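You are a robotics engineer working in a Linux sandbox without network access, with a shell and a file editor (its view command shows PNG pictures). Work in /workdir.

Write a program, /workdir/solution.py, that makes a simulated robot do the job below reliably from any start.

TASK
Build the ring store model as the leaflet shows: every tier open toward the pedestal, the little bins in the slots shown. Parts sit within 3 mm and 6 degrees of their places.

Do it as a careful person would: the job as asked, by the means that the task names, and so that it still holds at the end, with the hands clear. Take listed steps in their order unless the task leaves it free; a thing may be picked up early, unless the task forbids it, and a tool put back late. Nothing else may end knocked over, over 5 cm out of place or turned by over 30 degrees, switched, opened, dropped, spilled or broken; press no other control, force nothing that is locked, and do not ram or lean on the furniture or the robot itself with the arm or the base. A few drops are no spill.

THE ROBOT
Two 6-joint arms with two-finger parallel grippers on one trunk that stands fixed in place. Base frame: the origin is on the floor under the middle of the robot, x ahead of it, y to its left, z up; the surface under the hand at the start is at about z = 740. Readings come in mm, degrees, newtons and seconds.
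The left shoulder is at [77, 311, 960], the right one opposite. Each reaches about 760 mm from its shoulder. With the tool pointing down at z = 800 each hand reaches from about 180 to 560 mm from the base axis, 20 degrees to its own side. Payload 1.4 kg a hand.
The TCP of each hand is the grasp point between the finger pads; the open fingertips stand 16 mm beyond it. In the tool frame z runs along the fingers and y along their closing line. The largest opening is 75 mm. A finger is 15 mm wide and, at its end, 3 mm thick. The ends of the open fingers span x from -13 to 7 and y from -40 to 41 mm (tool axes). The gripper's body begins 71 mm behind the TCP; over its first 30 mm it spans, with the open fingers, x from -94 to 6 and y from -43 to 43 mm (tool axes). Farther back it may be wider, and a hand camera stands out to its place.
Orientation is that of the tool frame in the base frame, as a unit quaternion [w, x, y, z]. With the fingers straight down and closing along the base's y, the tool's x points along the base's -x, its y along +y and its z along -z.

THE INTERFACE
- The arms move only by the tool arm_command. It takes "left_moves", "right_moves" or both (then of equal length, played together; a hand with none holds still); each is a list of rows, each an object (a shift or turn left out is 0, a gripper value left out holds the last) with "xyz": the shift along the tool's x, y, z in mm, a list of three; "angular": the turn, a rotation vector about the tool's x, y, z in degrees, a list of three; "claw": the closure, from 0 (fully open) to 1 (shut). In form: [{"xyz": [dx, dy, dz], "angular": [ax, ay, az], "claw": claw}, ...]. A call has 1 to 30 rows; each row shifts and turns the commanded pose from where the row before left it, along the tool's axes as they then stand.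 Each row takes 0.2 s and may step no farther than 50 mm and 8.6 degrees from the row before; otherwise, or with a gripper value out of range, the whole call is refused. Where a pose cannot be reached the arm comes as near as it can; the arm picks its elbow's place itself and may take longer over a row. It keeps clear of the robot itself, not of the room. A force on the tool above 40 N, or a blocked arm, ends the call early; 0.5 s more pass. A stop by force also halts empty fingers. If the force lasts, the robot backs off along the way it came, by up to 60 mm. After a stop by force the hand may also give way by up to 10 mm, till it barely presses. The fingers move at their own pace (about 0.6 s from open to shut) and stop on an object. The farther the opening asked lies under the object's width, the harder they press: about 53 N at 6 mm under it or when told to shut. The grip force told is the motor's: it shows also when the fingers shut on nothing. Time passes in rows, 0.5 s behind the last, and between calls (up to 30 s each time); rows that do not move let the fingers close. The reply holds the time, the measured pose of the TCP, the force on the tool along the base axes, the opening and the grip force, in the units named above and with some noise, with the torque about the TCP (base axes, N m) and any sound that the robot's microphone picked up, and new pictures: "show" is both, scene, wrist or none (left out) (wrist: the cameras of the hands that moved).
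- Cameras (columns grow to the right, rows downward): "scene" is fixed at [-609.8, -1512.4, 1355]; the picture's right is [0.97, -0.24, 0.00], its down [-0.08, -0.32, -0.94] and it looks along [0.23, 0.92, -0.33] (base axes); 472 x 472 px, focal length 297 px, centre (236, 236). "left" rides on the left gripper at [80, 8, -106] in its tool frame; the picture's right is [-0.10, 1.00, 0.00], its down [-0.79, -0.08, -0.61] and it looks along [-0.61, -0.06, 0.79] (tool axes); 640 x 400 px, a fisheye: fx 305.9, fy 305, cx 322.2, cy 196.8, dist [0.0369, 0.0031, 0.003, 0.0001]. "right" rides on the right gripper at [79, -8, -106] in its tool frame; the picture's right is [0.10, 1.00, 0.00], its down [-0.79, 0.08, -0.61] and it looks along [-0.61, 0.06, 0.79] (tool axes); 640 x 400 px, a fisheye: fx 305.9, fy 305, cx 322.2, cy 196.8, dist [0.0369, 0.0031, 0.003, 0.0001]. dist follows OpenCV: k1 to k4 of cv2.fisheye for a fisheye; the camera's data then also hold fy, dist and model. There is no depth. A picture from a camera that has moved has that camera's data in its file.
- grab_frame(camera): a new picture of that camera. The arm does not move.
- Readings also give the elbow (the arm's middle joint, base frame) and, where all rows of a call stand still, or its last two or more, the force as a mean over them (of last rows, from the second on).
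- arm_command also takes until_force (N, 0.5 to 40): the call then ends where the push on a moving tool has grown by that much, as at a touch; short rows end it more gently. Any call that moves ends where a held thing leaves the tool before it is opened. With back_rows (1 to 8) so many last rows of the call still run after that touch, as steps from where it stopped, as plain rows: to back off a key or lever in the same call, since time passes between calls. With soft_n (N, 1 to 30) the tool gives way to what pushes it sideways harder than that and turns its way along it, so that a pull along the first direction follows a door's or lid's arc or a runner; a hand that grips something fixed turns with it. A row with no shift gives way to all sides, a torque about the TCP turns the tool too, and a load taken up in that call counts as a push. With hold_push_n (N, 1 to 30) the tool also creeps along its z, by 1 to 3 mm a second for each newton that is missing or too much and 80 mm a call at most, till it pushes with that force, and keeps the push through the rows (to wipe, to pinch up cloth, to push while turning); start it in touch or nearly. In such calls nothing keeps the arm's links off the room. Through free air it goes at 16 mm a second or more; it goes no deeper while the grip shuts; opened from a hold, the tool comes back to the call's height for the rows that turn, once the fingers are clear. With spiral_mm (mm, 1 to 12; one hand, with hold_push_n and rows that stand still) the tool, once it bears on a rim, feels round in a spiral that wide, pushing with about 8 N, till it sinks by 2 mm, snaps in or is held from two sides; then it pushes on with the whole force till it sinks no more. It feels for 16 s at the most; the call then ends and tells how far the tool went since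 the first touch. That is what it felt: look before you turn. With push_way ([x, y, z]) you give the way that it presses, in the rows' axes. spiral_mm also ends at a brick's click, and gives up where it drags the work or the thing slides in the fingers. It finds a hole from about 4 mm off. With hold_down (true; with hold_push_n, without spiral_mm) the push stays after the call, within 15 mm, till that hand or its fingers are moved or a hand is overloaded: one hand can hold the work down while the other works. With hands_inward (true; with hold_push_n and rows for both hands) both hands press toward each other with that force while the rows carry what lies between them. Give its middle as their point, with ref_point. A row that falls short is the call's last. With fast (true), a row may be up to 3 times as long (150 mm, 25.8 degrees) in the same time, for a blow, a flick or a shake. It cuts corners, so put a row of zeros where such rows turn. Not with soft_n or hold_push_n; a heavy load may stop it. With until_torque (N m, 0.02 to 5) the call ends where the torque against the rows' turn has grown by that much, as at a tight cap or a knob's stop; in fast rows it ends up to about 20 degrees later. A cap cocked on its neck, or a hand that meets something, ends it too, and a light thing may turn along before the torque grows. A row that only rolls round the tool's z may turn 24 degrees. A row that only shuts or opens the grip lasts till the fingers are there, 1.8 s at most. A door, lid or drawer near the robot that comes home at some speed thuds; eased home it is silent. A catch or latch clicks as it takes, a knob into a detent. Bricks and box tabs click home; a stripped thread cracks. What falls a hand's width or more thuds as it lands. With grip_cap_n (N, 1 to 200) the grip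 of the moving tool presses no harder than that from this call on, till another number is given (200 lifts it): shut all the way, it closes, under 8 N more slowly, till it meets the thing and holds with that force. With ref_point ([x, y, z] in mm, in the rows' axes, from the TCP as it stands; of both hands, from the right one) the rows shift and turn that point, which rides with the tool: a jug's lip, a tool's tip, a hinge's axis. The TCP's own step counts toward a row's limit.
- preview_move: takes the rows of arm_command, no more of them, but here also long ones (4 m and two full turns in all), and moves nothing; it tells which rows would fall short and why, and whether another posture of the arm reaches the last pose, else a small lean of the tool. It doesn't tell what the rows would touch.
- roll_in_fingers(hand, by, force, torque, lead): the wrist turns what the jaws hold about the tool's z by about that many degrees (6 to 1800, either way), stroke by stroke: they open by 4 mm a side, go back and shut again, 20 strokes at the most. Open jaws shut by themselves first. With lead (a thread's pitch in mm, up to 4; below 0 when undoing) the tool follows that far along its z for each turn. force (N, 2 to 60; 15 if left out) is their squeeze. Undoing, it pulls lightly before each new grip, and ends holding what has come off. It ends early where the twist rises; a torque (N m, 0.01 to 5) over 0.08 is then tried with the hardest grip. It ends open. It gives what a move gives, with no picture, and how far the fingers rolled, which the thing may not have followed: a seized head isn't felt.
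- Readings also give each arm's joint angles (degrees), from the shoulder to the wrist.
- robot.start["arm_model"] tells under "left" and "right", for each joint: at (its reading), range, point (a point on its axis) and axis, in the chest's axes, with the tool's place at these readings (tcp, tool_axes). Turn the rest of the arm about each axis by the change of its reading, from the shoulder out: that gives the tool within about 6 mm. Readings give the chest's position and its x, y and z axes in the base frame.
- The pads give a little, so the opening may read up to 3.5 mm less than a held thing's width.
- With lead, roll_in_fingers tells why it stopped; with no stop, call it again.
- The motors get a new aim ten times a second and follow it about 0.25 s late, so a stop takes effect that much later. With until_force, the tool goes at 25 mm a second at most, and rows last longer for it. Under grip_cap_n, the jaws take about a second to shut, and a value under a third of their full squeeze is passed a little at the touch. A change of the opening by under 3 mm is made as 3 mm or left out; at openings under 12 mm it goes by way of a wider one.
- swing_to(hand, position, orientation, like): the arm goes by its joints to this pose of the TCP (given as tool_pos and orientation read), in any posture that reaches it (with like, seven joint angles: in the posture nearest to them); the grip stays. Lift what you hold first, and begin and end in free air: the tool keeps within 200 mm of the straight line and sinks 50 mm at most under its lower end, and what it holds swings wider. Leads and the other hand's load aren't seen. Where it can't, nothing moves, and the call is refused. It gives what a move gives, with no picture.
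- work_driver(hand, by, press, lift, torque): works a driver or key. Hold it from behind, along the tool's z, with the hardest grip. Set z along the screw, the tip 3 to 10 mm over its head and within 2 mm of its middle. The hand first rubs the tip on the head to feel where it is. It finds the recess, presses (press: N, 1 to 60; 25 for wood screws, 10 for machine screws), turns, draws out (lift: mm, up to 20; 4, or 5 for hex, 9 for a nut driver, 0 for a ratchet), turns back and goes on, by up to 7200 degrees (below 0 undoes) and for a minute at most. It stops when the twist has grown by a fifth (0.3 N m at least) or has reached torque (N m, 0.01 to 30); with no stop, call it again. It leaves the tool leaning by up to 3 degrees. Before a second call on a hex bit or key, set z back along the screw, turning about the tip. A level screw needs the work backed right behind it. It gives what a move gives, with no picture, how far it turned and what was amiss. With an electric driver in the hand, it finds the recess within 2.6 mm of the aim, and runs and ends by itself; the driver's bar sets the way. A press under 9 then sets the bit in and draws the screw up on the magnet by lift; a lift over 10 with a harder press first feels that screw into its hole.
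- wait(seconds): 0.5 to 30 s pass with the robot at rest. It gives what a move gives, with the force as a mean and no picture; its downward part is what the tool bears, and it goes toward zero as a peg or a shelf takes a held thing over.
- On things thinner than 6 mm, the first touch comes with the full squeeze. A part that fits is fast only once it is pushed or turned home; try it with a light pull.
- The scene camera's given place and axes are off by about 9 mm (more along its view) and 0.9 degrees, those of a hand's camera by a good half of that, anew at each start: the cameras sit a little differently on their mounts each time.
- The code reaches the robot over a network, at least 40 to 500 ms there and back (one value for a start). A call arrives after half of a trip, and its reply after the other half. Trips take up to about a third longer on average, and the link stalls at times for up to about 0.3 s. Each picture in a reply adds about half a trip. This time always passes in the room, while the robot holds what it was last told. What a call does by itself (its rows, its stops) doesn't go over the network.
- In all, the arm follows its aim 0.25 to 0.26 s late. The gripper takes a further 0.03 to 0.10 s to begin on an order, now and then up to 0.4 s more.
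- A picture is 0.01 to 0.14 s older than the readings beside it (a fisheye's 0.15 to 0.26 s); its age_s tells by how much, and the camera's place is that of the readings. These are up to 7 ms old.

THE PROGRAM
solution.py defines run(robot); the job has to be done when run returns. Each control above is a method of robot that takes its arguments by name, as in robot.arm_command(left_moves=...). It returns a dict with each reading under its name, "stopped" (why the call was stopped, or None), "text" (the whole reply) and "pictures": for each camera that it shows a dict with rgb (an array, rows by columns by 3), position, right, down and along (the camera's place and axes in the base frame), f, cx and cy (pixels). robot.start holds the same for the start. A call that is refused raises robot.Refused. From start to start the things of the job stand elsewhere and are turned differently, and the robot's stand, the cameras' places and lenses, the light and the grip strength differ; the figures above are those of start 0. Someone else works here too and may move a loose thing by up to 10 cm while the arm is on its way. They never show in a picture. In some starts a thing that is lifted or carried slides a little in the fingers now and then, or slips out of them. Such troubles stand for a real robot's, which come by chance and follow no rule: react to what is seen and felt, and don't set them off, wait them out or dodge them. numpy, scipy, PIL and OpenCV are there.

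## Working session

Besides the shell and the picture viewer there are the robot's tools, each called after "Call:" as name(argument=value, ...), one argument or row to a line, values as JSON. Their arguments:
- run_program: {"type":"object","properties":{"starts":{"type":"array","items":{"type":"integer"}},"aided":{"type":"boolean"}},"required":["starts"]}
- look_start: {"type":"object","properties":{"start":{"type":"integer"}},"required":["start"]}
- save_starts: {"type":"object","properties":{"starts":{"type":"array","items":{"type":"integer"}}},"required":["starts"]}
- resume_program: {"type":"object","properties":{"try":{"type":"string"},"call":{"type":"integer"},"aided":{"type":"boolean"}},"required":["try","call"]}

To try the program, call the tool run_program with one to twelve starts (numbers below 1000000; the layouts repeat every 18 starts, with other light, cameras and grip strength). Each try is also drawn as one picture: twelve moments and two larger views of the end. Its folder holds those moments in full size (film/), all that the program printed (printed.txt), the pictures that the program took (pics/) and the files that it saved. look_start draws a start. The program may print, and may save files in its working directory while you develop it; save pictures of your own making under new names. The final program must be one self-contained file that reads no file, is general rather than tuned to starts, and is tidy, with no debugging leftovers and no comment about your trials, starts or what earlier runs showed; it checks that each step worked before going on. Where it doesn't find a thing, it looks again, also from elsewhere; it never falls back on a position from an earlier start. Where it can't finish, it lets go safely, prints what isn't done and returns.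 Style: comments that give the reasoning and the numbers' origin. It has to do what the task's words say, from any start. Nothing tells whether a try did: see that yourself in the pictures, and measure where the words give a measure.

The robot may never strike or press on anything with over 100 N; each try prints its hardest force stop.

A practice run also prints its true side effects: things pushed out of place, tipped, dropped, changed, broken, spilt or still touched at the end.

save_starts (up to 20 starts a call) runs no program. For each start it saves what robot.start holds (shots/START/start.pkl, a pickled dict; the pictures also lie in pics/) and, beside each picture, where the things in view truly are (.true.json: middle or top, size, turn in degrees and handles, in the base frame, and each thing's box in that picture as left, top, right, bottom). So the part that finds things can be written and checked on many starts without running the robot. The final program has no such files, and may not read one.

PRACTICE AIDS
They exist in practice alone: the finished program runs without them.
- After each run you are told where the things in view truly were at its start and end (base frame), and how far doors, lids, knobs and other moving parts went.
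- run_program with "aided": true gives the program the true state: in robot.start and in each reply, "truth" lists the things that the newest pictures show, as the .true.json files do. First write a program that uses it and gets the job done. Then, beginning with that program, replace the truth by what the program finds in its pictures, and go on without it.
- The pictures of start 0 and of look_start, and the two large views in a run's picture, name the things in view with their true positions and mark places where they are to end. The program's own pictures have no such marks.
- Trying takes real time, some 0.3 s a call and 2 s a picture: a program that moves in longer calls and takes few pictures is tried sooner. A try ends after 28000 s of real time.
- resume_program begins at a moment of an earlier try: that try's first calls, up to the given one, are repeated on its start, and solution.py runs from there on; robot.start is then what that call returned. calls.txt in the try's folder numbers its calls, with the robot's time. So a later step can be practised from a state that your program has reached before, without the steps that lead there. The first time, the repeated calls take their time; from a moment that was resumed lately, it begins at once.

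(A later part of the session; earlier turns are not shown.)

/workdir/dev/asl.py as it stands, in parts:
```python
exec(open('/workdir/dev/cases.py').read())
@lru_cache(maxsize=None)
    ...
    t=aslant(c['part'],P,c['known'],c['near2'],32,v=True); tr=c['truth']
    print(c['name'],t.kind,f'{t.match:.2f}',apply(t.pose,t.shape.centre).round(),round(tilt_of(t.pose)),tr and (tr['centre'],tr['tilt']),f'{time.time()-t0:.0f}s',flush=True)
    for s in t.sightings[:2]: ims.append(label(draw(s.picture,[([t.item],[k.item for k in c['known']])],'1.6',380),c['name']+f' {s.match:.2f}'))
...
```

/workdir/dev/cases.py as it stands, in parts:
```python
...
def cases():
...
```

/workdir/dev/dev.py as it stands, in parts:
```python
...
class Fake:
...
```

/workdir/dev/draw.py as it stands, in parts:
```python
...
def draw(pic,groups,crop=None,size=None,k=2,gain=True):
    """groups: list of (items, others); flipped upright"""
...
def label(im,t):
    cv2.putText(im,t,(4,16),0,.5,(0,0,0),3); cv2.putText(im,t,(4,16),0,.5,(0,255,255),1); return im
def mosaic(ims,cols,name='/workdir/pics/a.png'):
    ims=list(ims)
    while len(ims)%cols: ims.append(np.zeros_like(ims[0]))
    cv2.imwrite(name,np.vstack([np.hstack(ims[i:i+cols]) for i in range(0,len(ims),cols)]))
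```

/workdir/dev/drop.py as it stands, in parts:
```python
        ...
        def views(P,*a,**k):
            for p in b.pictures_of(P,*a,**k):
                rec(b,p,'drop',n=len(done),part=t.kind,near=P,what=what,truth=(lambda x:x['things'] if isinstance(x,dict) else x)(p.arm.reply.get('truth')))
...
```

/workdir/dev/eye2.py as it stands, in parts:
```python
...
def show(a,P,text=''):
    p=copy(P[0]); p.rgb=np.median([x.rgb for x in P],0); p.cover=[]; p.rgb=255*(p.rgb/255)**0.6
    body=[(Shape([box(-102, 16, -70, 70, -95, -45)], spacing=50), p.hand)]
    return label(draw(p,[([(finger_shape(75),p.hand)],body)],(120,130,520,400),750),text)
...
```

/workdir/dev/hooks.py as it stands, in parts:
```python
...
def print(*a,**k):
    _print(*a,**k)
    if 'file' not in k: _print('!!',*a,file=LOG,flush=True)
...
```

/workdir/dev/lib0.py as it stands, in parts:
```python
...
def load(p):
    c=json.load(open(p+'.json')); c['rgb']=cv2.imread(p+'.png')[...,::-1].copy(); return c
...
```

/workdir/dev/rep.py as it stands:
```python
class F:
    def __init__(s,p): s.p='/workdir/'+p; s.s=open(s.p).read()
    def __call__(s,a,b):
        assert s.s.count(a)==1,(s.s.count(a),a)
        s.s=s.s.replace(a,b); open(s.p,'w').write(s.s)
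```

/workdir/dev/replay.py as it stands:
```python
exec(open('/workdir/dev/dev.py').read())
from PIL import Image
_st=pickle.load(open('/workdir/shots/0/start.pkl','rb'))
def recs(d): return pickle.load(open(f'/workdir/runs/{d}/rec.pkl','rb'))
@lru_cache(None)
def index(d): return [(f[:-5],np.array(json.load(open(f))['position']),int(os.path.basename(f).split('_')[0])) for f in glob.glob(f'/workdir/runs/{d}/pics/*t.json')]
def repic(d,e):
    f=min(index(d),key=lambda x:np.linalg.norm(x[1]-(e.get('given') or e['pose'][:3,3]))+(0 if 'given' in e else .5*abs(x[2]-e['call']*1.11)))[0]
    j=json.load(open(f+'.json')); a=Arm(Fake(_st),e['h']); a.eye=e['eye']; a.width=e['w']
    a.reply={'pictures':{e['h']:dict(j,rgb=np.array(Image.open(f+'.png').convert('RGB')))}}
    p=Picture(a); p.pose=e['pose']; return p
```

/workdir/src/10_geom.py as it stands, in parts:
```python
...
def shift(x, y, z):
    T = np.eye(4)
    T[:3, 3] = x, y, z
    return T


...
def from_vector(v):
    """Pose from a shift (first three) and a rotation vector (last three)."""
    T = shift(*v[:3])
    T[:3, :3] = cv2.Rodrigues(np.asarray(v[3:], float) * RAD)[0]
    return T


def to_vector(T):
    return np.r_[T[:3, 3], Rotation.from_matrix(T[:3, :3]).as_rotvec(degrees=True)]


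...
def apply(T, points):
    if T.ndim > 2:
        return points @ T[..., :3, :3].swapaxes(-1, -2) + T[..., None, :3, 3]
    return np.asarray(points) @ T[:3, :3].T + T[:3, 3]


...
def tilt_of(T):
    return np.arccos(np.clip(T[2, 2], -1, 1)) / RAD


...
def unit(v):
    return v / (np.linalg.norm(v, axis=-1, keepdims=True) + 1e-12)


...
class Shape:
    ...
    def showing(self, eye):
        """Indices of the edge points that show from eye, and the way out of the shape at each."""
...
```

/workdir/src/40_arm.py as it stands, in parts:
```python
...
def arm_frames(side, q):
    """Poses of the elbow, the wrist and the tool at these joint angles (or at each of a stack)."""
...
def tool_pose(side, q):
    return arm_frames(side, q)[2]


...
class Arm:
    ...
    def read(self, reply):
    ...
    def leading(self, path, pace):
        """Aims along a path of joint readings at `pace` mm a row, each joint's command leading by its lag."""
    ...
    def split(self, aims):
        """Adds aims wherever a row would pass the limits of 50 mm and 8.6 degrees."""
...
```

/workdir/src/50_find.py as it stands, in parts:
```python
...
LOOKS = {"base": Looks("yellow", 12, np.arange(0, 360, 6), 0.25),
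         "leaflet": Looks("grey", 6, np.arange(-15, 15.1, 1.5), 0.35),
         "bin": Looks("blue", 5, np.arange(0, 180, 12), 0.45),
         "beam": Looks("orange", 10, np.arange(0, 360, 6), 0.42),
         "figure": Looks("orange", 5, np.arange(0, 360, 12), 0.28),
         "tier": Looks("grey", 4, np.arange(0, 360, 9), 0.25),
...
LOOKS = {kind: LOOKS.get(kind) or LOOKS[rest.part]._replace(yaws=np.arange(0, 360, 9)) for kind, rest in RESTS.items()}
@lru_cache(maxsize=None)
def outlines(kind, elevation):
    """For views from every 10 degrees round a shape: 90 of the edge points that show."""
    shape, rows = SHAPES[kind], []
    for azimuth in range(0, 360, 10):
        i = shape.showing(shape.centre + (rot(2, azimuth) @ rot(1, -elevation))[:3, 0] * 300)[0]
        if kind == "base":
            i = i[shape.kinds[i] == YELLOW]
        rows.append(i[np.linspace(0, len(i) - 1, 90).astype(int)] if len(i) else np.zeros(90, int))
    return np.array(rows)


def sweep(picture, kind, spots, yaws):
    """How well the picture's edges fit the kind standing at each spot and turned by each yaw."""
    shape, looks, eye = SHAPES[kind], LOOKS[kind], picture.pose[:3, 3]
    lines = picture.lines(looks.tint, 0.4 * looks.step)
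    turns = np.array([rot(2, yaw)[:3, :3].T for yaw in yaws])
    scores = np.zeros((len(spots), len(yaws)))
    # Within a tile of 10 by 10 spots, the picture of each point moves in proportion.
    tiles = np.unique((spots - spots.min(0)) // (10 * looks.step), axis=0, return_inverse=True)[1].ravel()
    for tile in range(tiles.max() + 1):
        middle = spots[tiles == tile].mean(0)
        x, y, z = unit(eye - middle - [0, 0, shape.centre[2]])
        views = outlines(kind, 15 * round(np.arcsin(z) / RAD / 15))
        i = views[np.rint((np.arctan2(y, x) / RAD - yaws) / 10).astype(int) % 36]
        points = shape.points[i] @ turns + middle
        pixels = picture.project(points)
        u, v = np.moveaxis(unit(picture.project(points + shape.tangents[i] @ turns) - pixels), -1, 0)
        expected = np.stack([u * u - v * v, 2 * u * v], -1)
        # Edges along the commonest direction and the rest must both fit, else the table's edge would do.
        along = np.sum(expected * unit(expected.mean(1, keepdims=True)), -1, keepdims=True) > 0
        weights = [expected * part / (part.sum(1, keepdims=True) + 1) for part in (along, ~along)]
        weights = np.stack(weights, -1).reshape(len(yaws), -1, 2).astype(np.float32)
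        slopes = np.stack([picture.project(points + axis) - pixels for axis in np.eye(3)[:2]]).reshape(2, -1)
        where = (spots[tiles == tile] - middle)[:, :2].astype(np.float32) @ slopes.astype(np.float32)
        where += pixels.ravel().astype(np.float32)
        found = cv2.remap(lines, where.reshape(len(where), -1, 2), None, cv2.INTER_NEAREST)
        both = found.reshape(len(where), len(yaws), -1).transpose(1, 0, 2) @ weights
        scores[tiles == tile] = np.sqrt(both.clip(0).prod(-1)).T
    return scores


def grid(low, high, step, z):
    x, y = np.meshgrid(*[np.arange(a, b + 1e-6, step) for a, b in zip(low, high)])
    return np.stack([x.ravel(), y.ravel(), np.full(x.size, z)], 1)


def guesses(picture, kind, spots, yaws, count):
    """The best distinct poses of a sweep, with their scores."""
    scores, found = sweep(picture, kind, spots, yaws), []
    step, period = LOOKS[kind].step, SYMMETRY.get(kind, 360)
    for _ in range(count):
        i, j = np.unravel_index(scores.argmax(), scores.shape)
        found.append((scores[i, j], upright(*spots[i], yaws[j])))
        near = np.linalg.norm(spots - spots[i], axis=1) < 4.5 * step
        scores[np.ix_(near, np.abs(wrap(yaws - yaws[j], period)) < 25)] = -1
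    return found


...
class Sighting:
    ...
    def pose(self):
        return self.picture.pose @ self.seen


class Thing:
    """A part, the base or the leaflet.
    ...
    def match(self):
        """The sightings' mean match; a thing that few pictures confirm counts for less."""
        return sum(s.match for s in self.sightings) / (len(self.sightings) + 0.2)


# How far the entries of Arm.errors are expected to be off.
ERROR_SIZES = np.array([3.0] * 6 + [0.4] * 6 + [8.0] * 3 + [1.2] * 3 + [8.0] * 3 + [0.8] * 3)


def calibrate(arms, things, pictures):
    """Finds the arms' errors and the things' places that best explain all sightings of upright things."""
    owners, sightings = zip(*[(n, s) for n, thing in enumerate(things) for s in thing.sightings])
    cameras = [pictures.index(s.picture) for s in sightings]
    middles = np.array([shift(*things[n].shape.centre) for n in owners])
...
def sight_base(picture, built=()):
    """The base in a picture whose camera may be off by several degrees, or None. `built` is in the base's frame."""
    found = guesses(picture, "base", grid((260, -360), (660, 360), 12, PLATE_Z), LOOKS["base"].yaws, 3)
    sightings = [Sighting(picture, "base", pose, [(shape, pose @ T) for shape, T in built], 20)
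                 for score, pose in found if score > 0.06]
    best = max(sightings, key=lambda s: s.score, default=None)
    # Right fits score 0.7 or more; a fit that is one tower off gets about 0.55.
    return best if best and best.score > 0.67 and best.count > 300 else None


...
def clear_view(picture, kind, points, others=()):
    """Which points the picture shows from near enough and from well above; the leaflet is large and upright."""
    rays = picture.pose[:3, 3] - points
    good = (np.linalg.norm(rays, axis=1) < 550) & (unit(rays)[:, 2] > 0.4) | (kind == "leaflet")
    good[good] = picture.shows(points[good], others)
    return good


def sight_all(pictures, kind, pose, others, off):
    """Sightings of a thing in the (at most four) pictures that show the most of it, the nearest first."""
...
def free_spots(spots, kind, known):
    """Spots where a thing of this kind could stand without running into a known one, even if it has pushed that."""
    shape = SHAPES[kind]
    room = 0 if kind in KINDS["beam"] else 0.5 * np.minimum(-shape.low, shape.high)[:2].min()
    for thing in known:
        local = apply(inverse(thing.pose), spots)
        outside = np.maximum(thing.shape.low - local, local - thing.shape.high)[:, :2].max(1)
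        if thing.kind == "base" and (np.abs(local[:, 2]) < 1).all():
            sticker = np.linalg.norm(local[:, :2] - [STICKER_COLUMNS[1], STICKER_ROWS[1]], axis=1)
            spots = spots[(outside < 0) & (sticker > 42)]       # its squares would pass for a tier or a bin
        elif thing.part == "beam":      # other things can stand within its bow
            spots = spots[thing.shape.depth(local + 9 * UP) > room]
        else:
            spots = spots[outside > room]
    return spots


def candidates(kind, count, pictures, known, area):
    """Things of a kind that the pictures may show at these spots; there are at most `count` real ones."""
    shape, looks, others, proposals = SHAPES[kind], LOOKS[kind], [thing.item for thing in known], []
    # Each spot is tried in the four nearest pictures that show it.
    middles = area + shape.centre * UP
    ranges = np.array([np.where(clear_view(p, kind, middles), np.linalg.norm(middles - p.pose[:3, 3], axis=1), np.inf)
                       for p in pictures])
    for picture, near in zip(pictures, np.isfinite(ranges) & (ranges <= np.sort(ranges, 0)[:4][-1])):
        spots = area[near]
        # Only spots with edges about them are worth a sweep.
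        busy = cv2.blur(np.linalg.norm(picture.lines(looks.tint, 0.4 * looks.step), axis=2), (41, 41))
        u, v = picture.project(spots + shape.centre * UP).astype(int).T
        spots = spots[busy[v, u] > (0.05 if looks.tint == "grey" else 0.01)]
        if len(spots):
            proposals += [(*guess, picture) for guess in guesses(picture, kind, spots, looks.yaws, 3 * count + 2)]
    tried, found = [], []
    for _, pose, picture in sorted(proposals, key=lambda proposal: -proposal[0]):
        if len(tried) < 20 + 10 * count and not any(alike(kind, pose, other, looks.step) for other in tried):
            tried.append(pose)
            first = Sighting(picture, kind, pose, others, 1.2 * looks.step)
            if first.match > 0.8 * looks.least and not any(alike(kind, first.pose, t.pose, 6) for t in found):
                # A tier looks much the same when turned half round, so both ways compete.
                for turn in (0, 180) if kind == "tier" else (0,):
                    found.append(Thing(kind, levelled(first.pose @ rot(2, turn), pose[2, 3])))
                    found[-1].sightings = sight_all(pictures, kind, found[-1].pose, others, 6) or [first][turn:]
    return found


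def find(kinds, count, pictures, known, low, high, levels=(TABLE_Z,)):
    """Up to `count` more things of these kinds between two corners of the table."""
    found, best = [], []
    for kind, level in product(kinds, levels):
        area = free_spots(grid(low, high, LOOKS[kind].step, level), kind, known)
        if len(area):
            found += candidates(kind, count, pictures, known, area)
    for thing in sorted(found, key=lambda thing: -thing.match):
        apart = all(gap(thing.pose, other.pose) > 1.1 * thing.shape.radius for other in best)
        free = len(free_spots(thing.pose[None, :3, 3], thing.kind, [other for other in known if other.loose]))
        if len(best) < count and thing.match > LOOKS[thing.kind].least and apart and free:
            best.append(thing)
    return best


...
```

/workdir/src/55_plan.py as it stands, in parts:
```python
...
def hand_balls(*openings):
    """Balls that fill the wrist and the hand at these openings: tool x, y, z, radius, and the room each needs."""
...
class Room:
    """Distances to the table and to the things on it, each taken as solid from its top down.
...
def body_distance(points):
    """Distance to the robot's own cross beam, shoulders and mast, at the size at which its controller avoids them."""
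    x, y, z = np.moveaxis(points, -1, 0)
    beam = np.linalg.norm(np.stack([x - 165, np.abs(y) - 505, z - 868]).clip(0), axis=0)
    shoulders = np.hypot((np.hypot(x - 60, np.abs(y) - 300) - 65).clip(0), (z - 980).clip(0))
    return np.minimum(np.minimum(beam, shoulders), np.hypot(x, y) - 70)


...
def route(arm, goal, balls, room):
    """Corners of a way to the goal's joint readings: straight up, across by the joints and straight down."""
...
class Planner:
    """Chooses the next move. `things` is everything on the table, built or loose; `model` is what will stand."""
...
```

```bash
cd /workdir; grep -n -B3 -A3 "body" runs/049_start76/log.txt | cut -c1-250; cat > /tmp/a.py <<'E'
exec(open('dev/cases.py').read())
for c in cases():
    if c['name'] not in ('75#2','77#5','78#1'): continue
    d=c['d']; S=pickle.load(open(sorted(glob.glob(f'runs/{d}/st/*.pkl'))[0],'rb')) if glob.glob(f'runs/{d}/st/*.pkl') else None
    arms=[Arm(Fake(_st),h) for h in SIDES]
    if S:
        for a,x in zip(arms,S['arms']): a.__dict__.update(x)
    pl=Planner(arms,c['known'],[]); print(c['name'],bool(S),[e['call'] for e in c['E']])
    for P,kw,n in ((c['near'],dict(distance=190),4),(c['near2'],dict(distance=145,pitch=30),3)):
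        for arm,q in pl.views(P,n,**kw):
            H=tool_pose(arm.side,q); B=hand_balls(OPEN); dist=body_distance(apply(H,B[:,:3]))-B[:,3]; el,wr,_=arm_frames(arm.side,q)
            print('  ',arm.name,q.round(),H[:3,3].round(),dist.min().round(),B[dist.argmin(),:3],'wrist',wr[:3,3].round(),body_distance(wr[:3,3]).round())
E
python /tmp/a.py
```

```text
131-== call 248 real 467 tier [256. 265.  51.] Lw58y-90p-10 cost 1.4 -> [290. 170. -30.] 
132-  sight 0.01 moved [ 0. -0.  0.  0.]
133-!! Setback: a tier is not where it was.
134:    call 256 ["left hand out of reach, approached as far as the arm can: row 18 (row 18: the arm would meet the robot's body; short by 2.0 mm and 7.0 degrees)"]
135-!! Setback: the left arm fell short: a pose was out of reach.
136-   cand tier [229. 184. 740.  34.] 0.46 n2 1s
137-   cand tier on its left [227. 182. 740. 124.] 0.28 n2 1s
75#2 False [83, 84, 85, 88, 90, 92]
   right [  1.   0. 116.  64.  90. -59.] [ 305. -334.  930.] 113.0 [ 3.24 39.32 14.3 ] wrist [ 327. -296. 1170.] 277.0
   right [-21.   0. 116.  64.  90.  59.] [ 302. -352.  930.] 107.0 [  3.24 -39.32  14.3 ] wrist [ 309. -396. 1170.] 277.0
   right [-46. -17. 136.  60.  75.  94.] [ 255. -380.  921.] 60.0 [-86. -46. -70.] wrist [ 188. -434. 1144.] 204.0
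   right [ 26. -17. 136.  60. 105. -94.] [ 270. -291.  921.] 60.0 [-86.  46. -70.] wrist [ 226. -218. 1144.] 204.0
   right [-39. -13. 142.  45.  61. -77.] [ 247. -394.  871.] 36.0 [  85.   -8. -113.] wrist [ 206. -418. 1110.] 179.0
   right [ 13. -17. 145.  42. 119.  70.] [ 264. -298.  871.] 42.0 [  85.   -8. -113.] wrist [ 229. -261. 1110.] 169.0
   right [-46. -11. 143.  47.  75.  94.] [ 260. -383.  877.] 39.0 [-86. -46. -70.] wrist [ 193. -437. 1101.] 175.0
77#5 False [153, 154, 155]
   right [ -6.  -1. 117.  64.  90. -66.] [ 299. -366.  930.] 108.0 [ 3.24 39.32 14.3 ] wrist [ 321. -328. 1170.] 274.0
   right [-30.  -2. 118.  64.  90.  70.] [ 292. -385.  930.] 99.0 [ -7.32 -38.71  14.3 ] wrist [ 285. -428. 1170.] 272.0
   right [-22.   6. 109.  64.  90.  18.] [ 302. -382.  930.] 105.0 [  85.   -8. -113.] wrist [ 336. -410. 1170.] 300.0
   right [  17.  -22.  140.   59.  105. -103.] [ 265. -324.  921.] 40.0 [-86.  46. -70.] wrist [ 218. -251. 1144.] 192.0
   right [-40. -22. 149.  38.  64. -57.] [ 234. -397.  871.] 36.0 [  85.   -8. -113.] wrist [ 176. -399. 1108.] 155.0
   right [  8.  -6. 137.  49. 120.  88.] [ 283. -312.  871.] 71.0 [  2.15 -43.95 -30.  ] wrist [ 274. -268. 1111.] 200.0
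   right [  13.  -18.  147.   46.  104. -107.] [ 271. -334.  877.] 41.0 [-86.  46. -70.] wrist [ 222. -262. 1100.] 158.0
78#1 True [214, 215, 217, 220, 222, 223]
   right [ 24.   5. 112.  61.  89.  25.] [ 286. -175.  927.] 105.0 [  85.   -8. -113.] wrist [ 322. -181. 1169.] 292.0
   right [ 41.  -1. 118.  61.  88. -59.] [ 269. -162.  927.] 77.0 [-7.32 38.71 14.3 ] wrist [ 256. -129. 1169.] 217.0
   right [ -7. -18. 137.  58.  75.  93.] [ 264. -239.  919.] 62.0 [-86. -46. -70.] wrist [ 241. -323. 1142.] 200.0
   right [ 67. -18. 138.  57. 103. -93.] [ 211. -153.  917.] 42.0 [-7.32 38.71 14.3 ] wrist [ 131. -135. 1143.] 119.0
   right [  7.  -5. 135.  46. 119.  87.] [ 298. -314.  869.] 82.0 [  0.93 -46.38 -44.  ] wrist [ 281. -272. 1110.] 205.0
   right [-42.  -9. 139.  43.  59. -81.] [ 261. -418.  872.] 33.0 [  85.    8. -113.] wrist [ 212. -438. 1110.] 191.0
   right [  12.  -16.  147.   42.  103. -108.] [ 282. -331.  874.] 41.0 [-86.  46. -70.] wrist [ 226. -264. 1098.] 158.0
```

```bash
cd /workdir; cat > /tmp/a.py <<'E'
exec(open('dev/cases.py').read())
for c in cases():
    if c['name'] not in ('75#2','77#5','78#1'): continue
    d=c['d']; S=pickle.load(open(sorted(glob.glob(f'runs/{d}/st/*.pkl'))[0],'rb')) if glob.glob(f'runs/{d}/st/*.pkl') else None
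    arms=[Arm(Fake(_st),h) for h in SIDES]
    if S:
        for a,x in zip(arms,S['arms']): a.__dict__.update(x)
    pl=Planner(arms,c['known'],[]); V=list(pl.views(c['near'],4,distance=190))
    arm=V[2][0]; arm.q=V[2][1].copy(); arm.aim=arm.q.copy()
    path=route(arm,V[3][1],hand_balls(75),Room(c['known'])); aims=arm.split(arm.leading(path,40)); print(c['name'],len(aims))
    for n,q in enumerate(aims):
        if n<10: continue
        H=tool_pose(arm.side,q); B=hand_balls(OPEN); P=apply(H,B[:,:3]); dist=body_distance(P)-B[:,3]; el,wr,_=arm_frames(arm.side,q)
        sh=apply(el@rot(1,90-q[2]),[0,0,-UPPER_ARM]); e=el[:3,3]; t=((P-sh)@(e-sh)/UPPER_ARM**2).clip(0,1); du=np.linalg.norm(P-sh-t[:,None]*(e-sh),axis=1)-B[:,3]
        print('  ',n+1,q.round(),H[:3,3].round(),dist.min().round(),B[dist.argmin(),:3].round(),'upper',du.min().round(),B[du.argmin(),:3],t[du.argmin()].round(2))
E
python /tmp/a.py; grep -n "preview" -r dev/*.py | head -5
```

```text
75#2 37
   11 [-28. -17. 136.  60.  83.  48.] [ 226. -330.  909.] 31.0 [  3. -39.  14.] upper 92.0 [ -3. -46. -70.] 0.0
   12 [-26. -17. 136.  60.  84.  42.] [ 222. -327.  908.] 28.0 [  3. -39.  14.] upper 92.0 [ -3. -46. -70.] 0.0
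   13 [-24. -17. 136.  60.  85.  36.] [ 218. -325.  906.] 26.0 [  3. -39.  14.] upper 84.0 [  85.   -8. -113.] 0.16
   14 [-22. -17. 136.  60.  86.  31.] [ 214. -324.  905.] 25.0 [  3. -39.  14.] upper 71.0 [  85.   -8. -113.] 0.16
   15 [-20. -17. 136.  60.  86.  25.] [ 211. -323.  905.] 20.0 [  85.   -8. -113.] upper 58.0 [  85.   -8. -113.] 0.16
   16 [-17. -17. 136.  60.  87.  19.] [ 208. -323.  904.] 15.0 [  85.   -8. -113.] upper 47.0 [  85.   -8. -113.] 0.16
   17 [-15. -17. 136.  60.  88.  14.] [ 206. -324.  904.] 13.0 [  85.   -8. -113.] upper 38.0 [  85.   -8. -113.] 0.16
   18 [-13. -17. 136.  60.  89.   8.] [ 204. -325.  903.] 13.0 [  85.   -8. -113.] upper 32.0 [  85.   -8. -113.] 0.16
   19 [-11. -17. 136.  60.  90.   2.] [ 204. -326.  903.] 13.0 [  85.    8. -113.] upper 31.0 [  85.   -8. -113.] 0.16
   20 [ -9. -17. 136.  60.  91.  -3.] [ 203. -327.  903.] 13.0 [  85.    8. -113.] upper 31.0 [  85.    8. -113.] 0.16
   21 [ -6. -17. 136.  60.  92.  -9.] [ 204. -329.  903.] 13.0 [  85.    8. -113.] upper 34.0 [  85.    8. -113.] 0.16
   22 [ -4. -17. 136.  60.  93. -15.] [ 205. -330.  904.] 14.0 [  85.    8. -113.] upper 40.0 [  85.    8. -113.] 0.16
   23 [ -2. -17. 136.  60.  94. -21.] [ 208. -331.  905.] 17.0 [  85.    8. -113.] upper 50.0 [  85.    8. -113.] 0.16
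   24 [  0. -17. 136.  60.  95. -26.] [ 210. -332.  905.] 23.0 [  85.    8. -113.] upper 61.0 [  85.    8. -113.] 0.16
   25 [  2. -17. 136.  60.  96. -32.] [ 214. -333.  906.] 30.0 [ 3. 39. 14.] upper 74.0 [  85.    8. -113.] 0.16
   26 [  5. -17. 136.  60.  96. -38.] [ 218. -333.  907.] 31.0 [ 3. 39. 14.] upper 87.0 [  85.    8. -113.] 0.16
   27 [  7. -17. 136.  60.  97. -43.] [ 223. -332.  909.] 33.0 [ 3. 39. 14.] upper 92.0 [ -3.  46. -70.] 0.0
   28 [  9. -17. 136.  60.  98. -49.] [ 228. -331.  910.] 35.0 [ 3. 39. 14.] upper 93.0 [ -3.  46. -70.] 0.0
   29 [ 11. -17. 136.  60.  99. -55.] [ 233. -329.  911.] 39.0 [ 3. 39. 14.] upper 95.0 [ -3.  46. -70.] 0.0
   30 [ 13. -17. 136.  60. 100. -60.] [ 239. -326.  913.] 43.0 [ 3. 39. 14.] upper 97.0 [ -3.  46. -70.] 0.0
   31 [ 16. -17. 136.  60. 101. -66.] [ 245. -323.  914.] 49.0 [ 3. 39. 14.] upper 101.0 [ -3.  46. -70.] 0.0
   32 [ 18. -17. 136.  60. 102. -72.] [ 250. -318.  916.] 55.0 [ 3. 39. 14.] upper 106.0 [ -3.  46. -70.] 0.0
   33 [ 20. -17. 136.  60. 103. -77.] [ 256. -313.  917.] 61.0 [-7. 39. 14.] upper 108.0 [-30.  46. -70.] 0.0
   34 [ 22. -17. 136.  60. 104. -83.] [ 262. -306.  919.] 64.0 [-30.  46. -70.] upper 109.0 [-58.  46. -70.] 0.0
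   35 [ 24. -17. 136.  60. 105. -89.] [ 267. -299.  920.] 62.0 [-58.  46. -70.] upper 108.0 [-58.  46. -70.] 0.0
   36 [ 27. -17. 136.  60. 106. -94.] [ 271. -291.  922.] 59.0 [-86.  46. -70.] upper 104.0 [-86.  46. -70.] 0.0
   37 [ 27. -17. 136.  60. 106. -94.] [ 271. -291.  922.] 59.0 [-86.  46. -70.] upper 104.0 [-86.  46. -70.] 0.0
77#5 26
   11 [ -7.  -5. 121.  62.  96. -27.] [ 267. -363.  931.] 76.0 [  85.    8. -113.] upper 107.0 [  85.    8. -113.] 0.28
   12 [ -6.  -6. 122.  61.  97. -32.] [ 265. -362.  931.] 81.0 [  85.    8. -113.] upper 113.0 [  85.    8. -113.] 0.27
   13 [ -4.  -8. 124.  61.  97. -38.] [ 263. -361.  931.] 84.0 [ 3. 39. 14.] upper 121.0 [  85.    8. -113.] 0.26
   14 [ -2.  -9. 125.  61.  98. -43.] [ 262. -360.  931.] 80.0 [ 3. 39. 14.] upper 130.0 [  85.    8. -113.] 0.26
   15 [ -0. -10. 127.  61.  99. -49.] [ 262. -358.  930.] 77.0 [ 3. 39. 14.] upper 134.0 [ -3.  46. -70.] 0.02
   16 [  2. -12. 128.  61.  99. -54.] [ 261. -357.  930.] 74.0 [ 3. 39. 14.] upper 130.0 [ -3.  46. -70.] 0.01
   17 [  3. -13. 129.  60. 100. -60.] [ 261. -354.  930.] 73.0 [ 3. 39. 14.] upper 127.0 [ -3.  46. -70.] 0.0
   18 [  5. -14. 131.  60. 101. -65.] [ 262. -352.  929.] 72.0 [ 3. 39. 14.] upper 124.0 [ -3.  46. -70.] 0.0
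   19 [  7. -16. 132.  60. 101. -71.] [ 262. -349.  929.] 71.0 [ 3. 39. 14.] upper 123.0 [ -3.  46. -70.] 0.0
   20 [  9. -17. 134.  60. 102. -76.] [ 263. -346.  928.] 71.0 [ 3. 39. 14.] upper 120.0 [-30.  46. -70.] 0.0
   21 [ 10. -18. 135.  59. 103. -82.] [ 263. -343.  927.] 69.0 [-30.  46. -70.] upper 117.0 [-30.  46. -70.] 0.0
   22 [ 12. -20. 136.  59. 103. -87.] [ 264. -339.  926.] 64.0 [-58.  46. -70.] upper 110.0 [-58.  46. -70.] 0.0
   23 [ 14. -21. 138.  59. 104. -93.] [ 265. -334.  925.] 57.0 [-86.  46. -70.] upper 102.0 [-86.  46. -70.] 0.0
   24 [ 16. -22. 139.  59. 105. -98.] [ 265. -330.  924.] 47.0 [-86.  46. -70.] upper 93.0 [-86.  46. -70.] 0.0
   25 [  17.  -23.  141.   58.  105. -104.] [ 265. -324.  922.] 39.0 [-86.  46. -70.] upper 84.0 [-86.  46. -70.] 0.0
   26 [  17.  -23.  141.   58.  105. -104.] [ 265. -324.  922.] 39.0 [-86.  46. -70.] upper 84.0 [-86.  46. -70.] 0.0
78#1 37
   11 [ 11. -19. 138.  56.  82.  47.] [ 211. -215.  906.] 26.0 [  3. -39.  14.] upper 93.0 [ -3. -46. -70.] 0.0
   12 [ 13. -19. 138.  56.  83.  41.] [ 206. -216.  905.] 25.0 [  3. -39.  14.] upper 93.0 [ -3. -46. -70.] 0.0
   13 [ 16. -19. 138.  56.  84.  36.] [ 201. -216.  904.] 25.0 [  3. -39.  14.] upper 80.0 [  85.   -8. -113.] 0.12
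   14 [ 18. -19. 138.  56.  85.  30.] [ 198. -217.  902.] 21.0 [  85.   -8. -113.] upper 67.0 [  85.   -8. -113.] 0.12
   15 [ 20. -19. 138.  56.  86.  24.] [ 195. -219.  902.] 12.0 [  85.   -8. -113.] upper 55.0 [  85.   -8. -113.] 0.12
   16 [ 22. -19. 138.  56.  87.  19.] [ 192. -220.  901.] 7.0 [  85.   -8. -113.] upper 44.0 [  85.   -8. -113.] 0.12
   17 [ 25. -19. 138.  56.  88.  13.] [ 191. -221.  900.] 4.0 [  85.   -8. -113.] upper 35.0 [  85.   -8. -113.] 0.12
   18 [ 27. -19. 138.  56.  88.   7.] [ 190. -223.  900.] 4.0 [  85.   -8. -113.] upper 29.0 [  85.   -8. -113.] 0.12
   19 [ 29. -19. 138.  56.  89.   2.] [ 190. -224.  900.] 3.0 [  85.   -8. -113.] upper 28.0 [  85.   -8. -113.] 0.12
   20 [ 31. -19. 138.  56.  90.  -4.] [ 191. -225.  900.] 3.0 [  85.    8. -113.] upper 28.0 [  85.    8. -113.] 0.12
   21 [ 34. -20. 138.  56.  91.  -9.] [ 192. -225.  900.] 4.0 [  85.    8. -113.] upper 30.0 [  85.    8. -113.] 0.12
   22 [ 36. -20. 139.  56.  92. -15.] [ 193. -225.  900.] 4.0 [  85.    8. -113.] upper 37.0 [  85.    8. -113.] 0.12
   23 [ 38. -20. 139.  56.  93. -21.] [ 195. -224.  901.] 7.0 [  85.    8. -113.] upper 47.0 [  85.    8. -113.] 0.12
   24 [ 40. -20. 139.  56.  94. -26.] [ 198. -223.  902.] 14.0 [  85.    8. -113.] upper 59.0 [  85.    8. -113.] 0.12
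   25 [ 43. -20. 139.  56.  94. -32.] [ 200. -220.  902.] 14.0 [ 3. 39. 14.] upper 71.0 [  85.    8. -113.] 0.12
   26 [ 45. -20. 139.  56.  95. -38.] [ 203. -218.  904.] 15.0 [ 3. 39. 14.] upper 84.0 [  85.    8. -113.] 0.12
   27 [ 47. -20. 139.  56.  96. -43.] [ 206. -214.  905.] 16.0 [ 3. 39. 14.] upper 92.0 [ -3.  46. -70.] 0.0
   28 [ 49. -20. 139.  56.  97. -49.] [ 209. -210.  906.] 18.0 [ 3. 39. 14.] upper 92.0 [ -3.  46. -70.] 0.0
   29 [ 51. -20. 139.  56.  98. -55.] [ 211. -204.  908.] 20.0 [-7. 39. 14.] upper 94.0 [ -3.  46. -70.] 0.0
   30 [ 54. -20. 139.  56.  99. -60.] [ 213. -199.  909.] 23.0 [-7. 39. 14.] upper 96.0 [ -3.  46. -70.] 0.0
   31 [ 56. -20. 139.  56. 100. -66.] [ 215. -192.  911.] 26.0 [-7. 39. 14.] upper 100.0 [ -3.  46. -70.] 0.0
   32 [ 58. -20. 139.  56. 101. -72.] [ 216. -185.  913.] 30.0 [-7. 39. 14.] upper 104.0 [ -3.  46. -70.] 0.0
   33 [ 60. -20. 139.  56. 101. -77.] [ 216. -177.  914.] 34.0 [-7. 39. 14.] upper 107.0 [-30.  46. -70.] 0.0
   34 [ 63. -20. 139.  56. 102. -83.] [ 216. -169.  916.] 37.0 [-7. 39. 14.] upper 109.0 [-30.  46. -70.] 0.0
   35 [ 65. -20. 139.  56. 103. -89.] [ 215. -160.  918.] 41.0 [-7. 39. 14.] upper 108.0 [-58.  46. -70.] 0.0
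   36 [ 67. -20. 139.  56. 104. -94.] [ 213. -151.  919.] 45.0 [-7. 39. 14.] upper 105.0 [-86.  46. -70.] 0.0
   37 [ 67. -20. 139.  56. 104. -94.] [ 213. -151.  919.] 45.0 [-7. 39. 14.] upper 105.0 [-86.  46. -70.] 0.0
```

```bash
cd /workdir; grep -n "arm_frames" src/*.py dev/hooks.py; sed -n 70,140p dev/hooks.py; cat dev/stub.py; cat dev/mkres.sh
```

```text
src/40_arm.py:27:def arm_frames(side, q):
src/40_arm.py:38:    return arm_frames(side, q)[2]
    if 'file' not in k: _print('!!',*a,file=LOG,flush=True)
wrapm(Arm,'grip',lambda a,r,_,o,**k:log('  grip',o,a.width,a.reply[a.name+'_finger_force']))
_cand=candidates
def candidates(kind,count,pictures,known,area):
    t=time.time(); r=_cand(kind,count,pictures,known,area)
    if SEEK[0] and r: x=max(r,key=lambda t:t.match); log(f'   cand {kind} {to_vector(x.pose)[[0,1,2,5]].round()} {x.match:.2f} n{len(x.sightings)} {time.time()-t:.0f}s')
    return r
SEEK=[0]
def post_seek(b,t,_,part,near=None):
    SEEK[0]=0; log(f' seek {part} {CALLS[0]} ->',t and (t.kind,to_vector(t.pose)[[0,1,2,5]].round(),round(t.match,2)))
    for s in t.sightings if t else (): shot(s.picture,[([(t.shape,s.pose)],b.items(t))],f'seek {s.match:.2f}','2.5')
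wrapm(Builder,'seek',post_seek,lambda b,*a,**k:SEEK.__setitem__(0,1))
def dev_run(robot,resume=None,then=None):
    b=Builder(Counting(robot))
    try:
        if resume: restore(b,pickle.load(open(resume,'rb')))
        else:
            b.survey(); log('survey',round(time.time()-T0),[(t.kind,round(t.match,2)) for t in b.things])
        (then or Builder.build)(b)
    except Exception as e:
        import traceback; log(traceback.format_exc()); print('EXC',repr(e))
    pickle.dump(REC,open('rec.pkl','wb')); flush(); import resource; print('calls',CALLS[0],'MB',resource.getrusage(0).ru_maxrss//1024,'real',round(time.time()-T0),'missing',[p.name for s in b.steps for p in b.missing(s)][:3])
TRACE=[]
_cmd=Arm.command
def command(a,aims,opening=None,look=False,**k):
    e=dict(call=CALLS[0]+1,h=a.name,q0=a.q.copy(),aim0=a.aim.copy(),aims=np.array(aims),lag=a.sag.copy(),way=a.way.copy(),share=a.errors[6:12].copy(),load=a.load and a.load.kind,by=sys._getframe(1).f_code.co_name); TRACE.append(e)
    try: return _cmd(a,aims,opening,look,**k)
    finally: e.update(q=a.q.copy(),f=a.force.copy(),w=a.width)
Arm.command=command
_dev_run=dev_run
def dev_run(*a,**k):
    _dev_run(*a,**k); pickle.dump(TRACE,open('trace.pkl','wb'))
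exec(open('/workdir/dev/hooks.py').read())
def run(robot): dev_run(robot)
#!/bin/bash
# usage: mkres.sh TRY CALL [then-expression]
cat > /workdir/solution.py <<EOT
exec(open('/workdir/dev/hooks.py').read())
${4}
def run(robot): dev_run(robot, resume='/workdir/runs/$1/st/$2.pkl', then=${3:-None})
EOT
```

```bash
cd /workdir; cat > /tmp/e.py <<'E'
exec(open('/workdir/dev/rep.py').read()); rep=F('src/50_find.py')
rep('''def outlines(kind, elevation):
    """For views from every 10 degrees round a shape: 90 of the edge points that show."""
    shape, rows = SHAPES[kind], []
    for azimuth in range(0, 360, 10):
        i = shape.showing(shape.centre + (rot(2, azimuth) @ rot(1, -elevation))[:3, 0] * 300)[0]
        if kind == "base":
            i = i[shape.kinds[i] == YELLOW]
        rows.append(i[np.linspace(0, len(i) - 1, 90).astype(int)] if len(i) else np.zeros(90, int))
    return np.array(rows)


def sweep(picture, kind, spots, yaws):
    """How well the picture's edges fit the kind standing at each spot and turned by each yaw."""
    shape, looks, eye = SHAPES[kind], LOOKS[kind], picture.pose[:3, 3]
    lines = picture.lines(looks.tint, 0.4 * looks.step)
    turns = np.array([rot(2, yaw)[:3, :3].T for yaw in yaws])
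    scores = np.zeros((len(spots), len(yaws)))
''','''def outline_of(kind, elevation, azimuth):
    """90 of the edge points that show from this side."""
    shape = SHAPES[kind]
    i = shape.showing(shape.centre + (rot(2, azimuth) @ rot(1, -elevation))[:3, 0] * 300)[0]
    if kind == "base":
        i = i[shape.kinds[i] == YELLOW]
    return i[np.linspace(0, len(i) - 1, 90).astype(int)] if len(i) else np.zeros(90, int)


def sweep(picture, kind, spots, poses):
    """How well the picture's edges fit the kind in each of the poses, shifted to each spot."""
    shape, looks, eye = SHAPES[kind], LOOKS[kind], picture.pose[:3, 3]
    lines = picture.lines(looks.tint, 0.4 * looks.step)
    turns, scores = poses[:, :3, :3].swapaxes(1, 2), np.zeros((len(spots), len(poses)))
''')
rep('''        x, y, z = unit(eye - middle - [0, 0, shape.centre[2]])
        views = outlines(kind, 15 * round(np.arcsin(z) / RAD / 15))
        i = views[np.rint((np.arctan2(y, x) / RAD - yaws) / 10).astype(int) % 36]
        points = shape.points[i] @ turns + middle
''','''        x, y, z = (turns @ unit(eye - middle - shape.centre * UP)).T
        sides = zip(15 * np.rint(np.arcsin(z.clip(-1, 1)) / RAD / 15), 10 * np.rint(np.arctan2(y, x) / RAD / 10))
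        i = np.array([outline_of(kind, *side) for side in sides])
        points = apply(poses, shape.points[i]) + middle
''')
rep("weights = np.stack(weights, -1).reshape(len(yaws), -1, 2)","weights = np.stack(weights, -1).reshape(len(poses), -1, 2)")
rep("found.reshape(len(where), len(yaws), -1)","found.reshape(len(where), len(poses), -1)")
rep('''def guesses(picture, kind, spots, yaws, count):
    """The best distinct poses of a sweep, with their scores."""
    scores, found = sweep(picture, kind, spots, yaws), []
    step, period = LOOKS[kind].step, SYMMETRY.get(kind, 360)
''','''def guesses(picture, kind, spots, count):
    """The best distinct level poses of a sweep, with their scores."""
    step, yaws, period = LOOKS[kind].step, LOOKS[kind].yaws, SYMMETRY.get(kind, 360)
    scores, found = sweep(picture, kind, spots, rot(2, yaws)), []
''')
rep('''PLATE_Z), LOOKS["base"].yaws, 3)''','''PLATE_Z), 3)''')
rep('''guesses(picture, kind, spots, looks.yaws, 3 * count + 2)''','''guesses(picture, kind, spots, 3 * count + 2)''')
rep('''        if thing.kind == "base" and (np.abs(local[:, 2]) < 1).all():
            sticker = np.linalg.norm(local[:, :2] - [STICKER_COLUMNS[1], STICKER_ROWS[1]], axis=1)
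            spots = spots[(outside < 0) & (sticker > 42)]       # its squares would pass for a tier or a bin
''','''        if thing.kind == "base":
            spots = spots[np.where(local[:, 2] > -1, outside < 0, outside > room)]
''')
rep('''def find(kinds, count, pictures, known, low, high, levels=(TABLE_Z,)):
    """Up to `count` more things of these kinds between two corners of the table."""
    found, best = [], []
    for kind, level in product(kinds, levels):
        area = free_spots(grid(low, high, LOOKS[kind].step, level), kind, known)
        if len(area):
            found += candidates(kind, count, pictures, known, area)
    for thing in sorted(found, key=lambda thing: -thing.match):
        apart = all(gap(thing.pose, other.pose) > 1.1 * thing.shape.radius for other in best)
        free = len(free_spots(thing.pose[None, :3, 3], thing.kind, [other for other in known if other.loose]))
        if len(best) < count and thing.match > LOOKS[thing.kind].least and apart and free:
            best.append(thing)
    return best
''','''def find(kind, count, pictures, known, low, high):
    """Up to `count` more things of a kind that stand between two corners of the table."""
    area, best = free_spots(grid(low, high, LOOKS[kind].step, TABLE_Z), kind, known), []
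    for thing in sorted(candidates(kind, count, pictures, known, area), key=lambda thing: -thing.match):
        apart = all(gap(thing.pose, other.pose) > 1.1 * thing.shape.radius for other in best)
        free = len(free_spots(thing.pose[None, :3, 3], kind, [other for other in known if other.loose]))
        if len(best) < count and thing.match > LOOKS[kind].least and apart and free:
            best.append(thing)
    return best


# A fallen part can lean on the base's edge or on another part by 25 degrees or so; a sweep allows for 6.
LEANS = [rot(2, way) @ rot(1, tilt) @ rot(2, -way)
         for tilt, step in ((0, 360), (11, 60), (22, 30)) for way in range(0, 360, step)]


def joint_sweep(pictures, kind, spots, others, leans):
    """For each lean, the poses with their lowest corner at the spots' level and the mean sweep of close pictures."""
    shape = SHAPES[kind]
    views = [(p, shown) for p in pictures if (shown := clear_view(p, kind, spots + shape.centre * UP, others)).any()]
    for lean in leans:
        poses = lean @ rot(2, LOOKS[kind].yaws)
        poses[:, 2, 3] = -apply(poses, shape.corners)[..., 2].min(1)
        total, count = np.zeros((len(spots), len(poses))), np.ones((len(spots), 1))
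        for picture, shown in views:
            total[shown] += sweep(picture, kind, spots[shown], poses)
            count[shown] += 1
        yield poses, total / count


def squares(kind, point, reach):
    """Spots round a point, on the table and on the base's level."""
    return np.vstack([grid(point[:2] - reach, point[:2] + reach, LOOKS[kind].step, z) for z in (TABLE_Z, PLATE_Z)])


def hot_spots(part, pictures, known, point):
    """The three places round a point where a part may most likely lie; even one that leans fits a level pose a bit."""
    rated = []
    for kind in KINDS[part]:
        spots = free_spots(squares(kind, point, 160), kind, known)
        for _, scores in joint_sweep(pictures, kind, spots, [thing.item for thing in known], LEANS[:1]):
            rated.append(np.c_[spots, scores.max(1)])
    rated = np.vstack(rated)
    for _ in range(3):
        *spot, score = rated[rated[:, 3].argmax()]
        if score > 0.05:
            yield np.array(spot)
        rated[np.linalg.norm(rated[:, :3] - spot, axis=1) < 35, 3] = 0


def fit_freely(part, pictures, known, point):
    """The part that best explains what close pictures show at a point: on any side, flat or leaning."""
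    others, proposals, found = [thing.item for thing in known], [], []
    for kind in KINDS[part]:
        spots = squares(kind, point, 4 * LOOKS[kind].step)
        for poses, scores in joint_sweep(pictures, kind, spots, others, LEANS):
            i, j = np.unravel_index(scores.argmax(), scores.shape)
            proposals.append((scores[i, j], Thing(kind, shift(*spots[i]) @ poses[j])))
    for _, thing in sorted(proposals, key=lambda proposal: -proposal[0])[:8]:
        for off in (6, 4, 2.5):
            thing.sightings = sight_all(pictures, thing.kind, thing.pose, others, off)
            thing.fuse()
        found.append(thing)
    return max(found, key=lambda thing: thing.match)
''')
rep('''        return sum(s.match for s in self.sightings) / (len(self.sightings) + 0.2)
''','''        return sum(s.match for s in self.sightings) / (len(self.sightings) + 0.2)

    def fuse(self):
        """Takes on the pose that agrees best with all sightings."""
        middle, rows = shift(*self.shape.centre), [1e-3 * np.eye(6, 7)]
        for s in self.sightings:
            rows.append(s.match * s.weight @ np.c_[np.eye(6), to_vector(inverse(self.pose @ middle) @ s.pose @ middle)])
        rows = np.vstack(rows)
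        move = from_vector(np.linalg.lstsq(rows[:, :6], rows[:, 6], rcond=None)[0])
        self.pose = self.pose @ middle @ move @ inverse(middle)
''')
rep('''    tiles = np.unique((spots - spots.min(0)) // (10 * looks.step), axis=0, return_inverse=True)[1].ravel()
''','''    tiles = np.unique((spots - spots.min(0)) // [10 * looks.step, 10 * looks.step, 1], axis=0, return_inverse=True)[1].ravel()
''')
E
python /tmp/e.py
cat > dev/base_find.py <<'E'
exec(open('/workdir/dev/cases.py').read())
sel=sys.argv[1:]
ims=[]
for c in cases():
    if sel and c['name'][:2] not in sel and c['name'] not in sel: continue
    P=[repic(c['d'],e) for e in c['E']]; t0=time.time(); part=c['part']; tr=c['truth']; line=''; best=None
    for spot in hot_spots(part,P[:4],c['known'],c['near']):
        t=fit_freely(part,P[:4],c['known'],spot); line+=f' | {spot.round()} {t.match:.2f}'
        if t.match>LOOKS[t.kind].least:
            t=fit_freely(part,P,c['known'],t.pose[:3,3]); line+=f'>{t.match:.2f}'
            if len(t.sightings)>1 and t.match>CLOSE*LOOKS[t.kind].least: best=t; break
    print(c['name'],part,best and (best.kind,apply(best.pose,best.shape.centre).round(),round(tilt_of(best.pose))),line,f'{time.time()-t0:.0f}s',flush=True)
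    if best: s=best.sightings[0]; ims.append(label(draw(s.picture,[([best.item],[k.item for k in c['known']])],'1.4',236),c['name']+f' {best.match:.2f} '+best.kind))
pickle.dump(ims,open('/tmp/ims%s.pkl'%os.environ.get('N',''),'wb'))
E
(N=1 python dev/base_find.py 74 75 76 > /tmp/o1 2>&1 & N=2 python dev/base_find.py 77 78 79 > /tmp/o2 2>&1; wait); cat /tmp/o1 /tmp/o2
```

```text
74#0 tier ('tier on its right', array([234.,  65., 771.]), 4)  | [233.  68. 740.] 0.49>0.45 15s
74#1 pedestal ('pedestal on its back', array([ 295., -523.,  756.]), 3)  | [ 300. -521.  740.] 0.48>0.55 4s
74#2 tier ('tier', array([477., -40., 773.]), 23)  | [477. -30. 740.] 0.31>0.35 14s
74#3 tier ('tier', array([381., 121., 763.]), 5)  | [383. 126. 740.] 0.42>0.43 13s
74#4 bin ('bin on its back', array([ 219., -257.,  769.]), 5)  | [ 222. -256.  740.] 0.76>0.76 7s
74#5 bin ('bin', array([ 539., -401.,  750.]), 0)  | [ 536. -400.  740.] 0.75>0.81 5s
74#6 bin ('bin', array([ 404., -166.,  767.]), 0)  | [ 405. -166.  754.] 0.81>0.79 8s
74#7 tier ('tier on its back', array([534., 233., 769.]), 1)  | [537. 234. 740.] 0.41>0.42 16s
74#8 bin ('bin on its left', array([ 340., -666.,  754.]), 4)  | [ 341. -666.  740.] 0.79>0.82 6s
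75#0 tier ('tier upside down', array([437., 554., 765.]), 0)  | [439. 554. 740.] 0.47>0.44 11s
75#1 bin ('bin on its left', array([582., -91., 759.]), 3)  | [580. -93. 740.] 0.77>0.76 6s
75#2 bin ('bin', array([ 305., -354.,  764.]), 17)  | [ 305. -377.  740.] 0.71>0.64 6s
75#3 bin ('bin', array([353.,   8., 771.]), 1)  | [352.   8. 754.] 0.80>0.81 7s
75#4 figure ('figure on its right', array([ 448., -190.,  756.]), 0)  | [ 449. -187.  740.] 0.50>0.52 9s
75#5 bin ('bin upside down', array([ 604., -546.,  758.]), 1)  | [ 606. -548.  740.] 0.86>0.86 5s
75#6 pedestal ('pedestal', array([ 433., -145.,  784.]), 3)  | [351.   4. 754.] 0.33 | [ 435. -140.  754.] 0.70>0.65 6s
75#7 tier ('tier on its left', array([568., 245., 775.]), 11)  | [564. 245. 740.] 0.51>0.49 12s
76#0 sign ('sign on its back', array([ 289., -121.,  750.]), 2)  | [ 290. -120.  740.] 0.74>0.68 7s
76#1 bin ('bin', array([472.,  -6., 754.]), 0)  | [473.  -6. 740.] 0.81>0.80 7s
76#2 tier ('tier', array([221., -13., 761.]), 0)  | [217. -14. 740.] 0.46>0.43 14s
76#3 tier ('tier on its front', array([259., 192., 764.]), 1)  | [262. 194. 740.] 0.55>0.52 12s
76#4 bin ('bin', array([ 305., -571.,  753.]), 0)  | [ 303. -570.  740.] 0.83>0.81 6s
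76#5 tier ('tier upside down', array([547., 121., 774.]), 1)  | [513. 166. 740.] 0.20 | [473. -34. 754.] 0.25>0.18 | [525. 110. 740.] 0.52>0.48 25s
76#6 bin ('bin on its back', array([ 460., -309.,  780.]), 3)  | [ 462. -308.  754.] 0.77>0.80 6s
76#7 bin ('bin', array([471.,  -6., 756.]), 1)  | [471.  -7. 740.] 0.78>0.79 6s
76#8 figure ('figure on its left', array([350., -96., 766.]), 14)  | [348. -94. 754.] 0.49>0.49 9s
77#0 tier ('tier on its back', array([304., -28., 767.]), 0)  | [323. -72. 754.] 0.36>0.27 | [ 251. -128.  740.] 0.31>0.36 | [303. -24. 740.] 0.41>0.41 27s
77#1 tier ('tier upside down', array([365., 138., 763.]), 0)  | [367. 139. 740.] 0.48>0.51 11s
77#2 bin ('bin upside down', array([321., -71., 769.]), 4)  | [320. -69. 754.] 0.63>0.67 7s
77#3 tier ('tier upside down', array([357., 140., 762.]), 0)  | [357. 137. 740.] 0.50>0.43 12s
77#4 figure ('figure on its left', array([ 410., -113.,  768.]), 1)  | [ 432. -102.  754.] 0.48>0.52 10s
77#5 tier ('tier on its front', array([ 303., -424.,  770.]), 8)  | [ 302. -423.  740.] 0.53>0.53 9s
78#0 tier ('tier', array([323.,  24., 772.]), 21)  | [316.  22. 740.] 0.44>0.48 15s
78#1 bin ('bin on its back', array([ 264., -173.,  790.]), 21)  | [ 282. -148.  740.] 0.70>0.64 4s
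78#2 figure ('figure', array([ 442., -101.,  796.]), 0)  | [ 445. -104.  754.] 0.51>0.53 9s
78#3 tier ('tier', array([615., 277., 774.]), 25)  | [537. 118. 754.] 0.31>0.21 | [617. 274. 740.] 0.44>0.44 19s
78#4 bin ('bin on its back', array([ 550., -529.,  767.]), 1)  | [ 549. -528.  740.] 0.80>0.80 6s
78#5 bin ('bin on its back', array([ 554., -525.,  768.]), 3)  | [ 557. -525.  740.] 0.80>0.80 6s
79#0 tier ('tier', array([272.,  -1., 772.]), 15)  | [267.  -3. 740.] 0.51>0.49 14s
79#1 bin ('bin', array([ 242., -159.,  755.]), 1)  | [ 241. -158.  740.] 0.79>0.77 7s
79#2 pedestal None  | [ 312. -312.  740.] 0.19 | [ 468. -348.  740.] 0.09 | [ 396. -573.  740.] 0.16 3s
79#3 tier ('tier', array([414., 153., 769.]), 19)  | [416. 156. 740.] 0.50>0.49 14s
79#4 tier ('tier on its back', array([619., 277., 769.]), 0)  | [619. 278. 740.] 0.42>0.47 13s
79#5 tier ('tier upside down', array([342., 263., 761.]), 2)  | [342. 262. 740.] 0.41>0.42 10s
79#6 bin ('bin', array([ 554., -262.,  755.]), 0)  | [ 552. -260.  740.] 0.75>0.81 6s
79#7 sign ('sign on its back', array([ 406., -171.,  757.]), 20)  | [ 566. -267.  740.] 0.53>0.52 | [ 406. -175.  740.] 0.73>0.70 9s
```

```bash
cd /workdir; python -c "
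exec(open('dev/dev.py').read())
mosaic(pickle.load(open('/tmp/ims1.pkl','rb'))+pickle.load(open('/tmp/ims2.pkl','rb')),8)"
```

```text
(no output)
```

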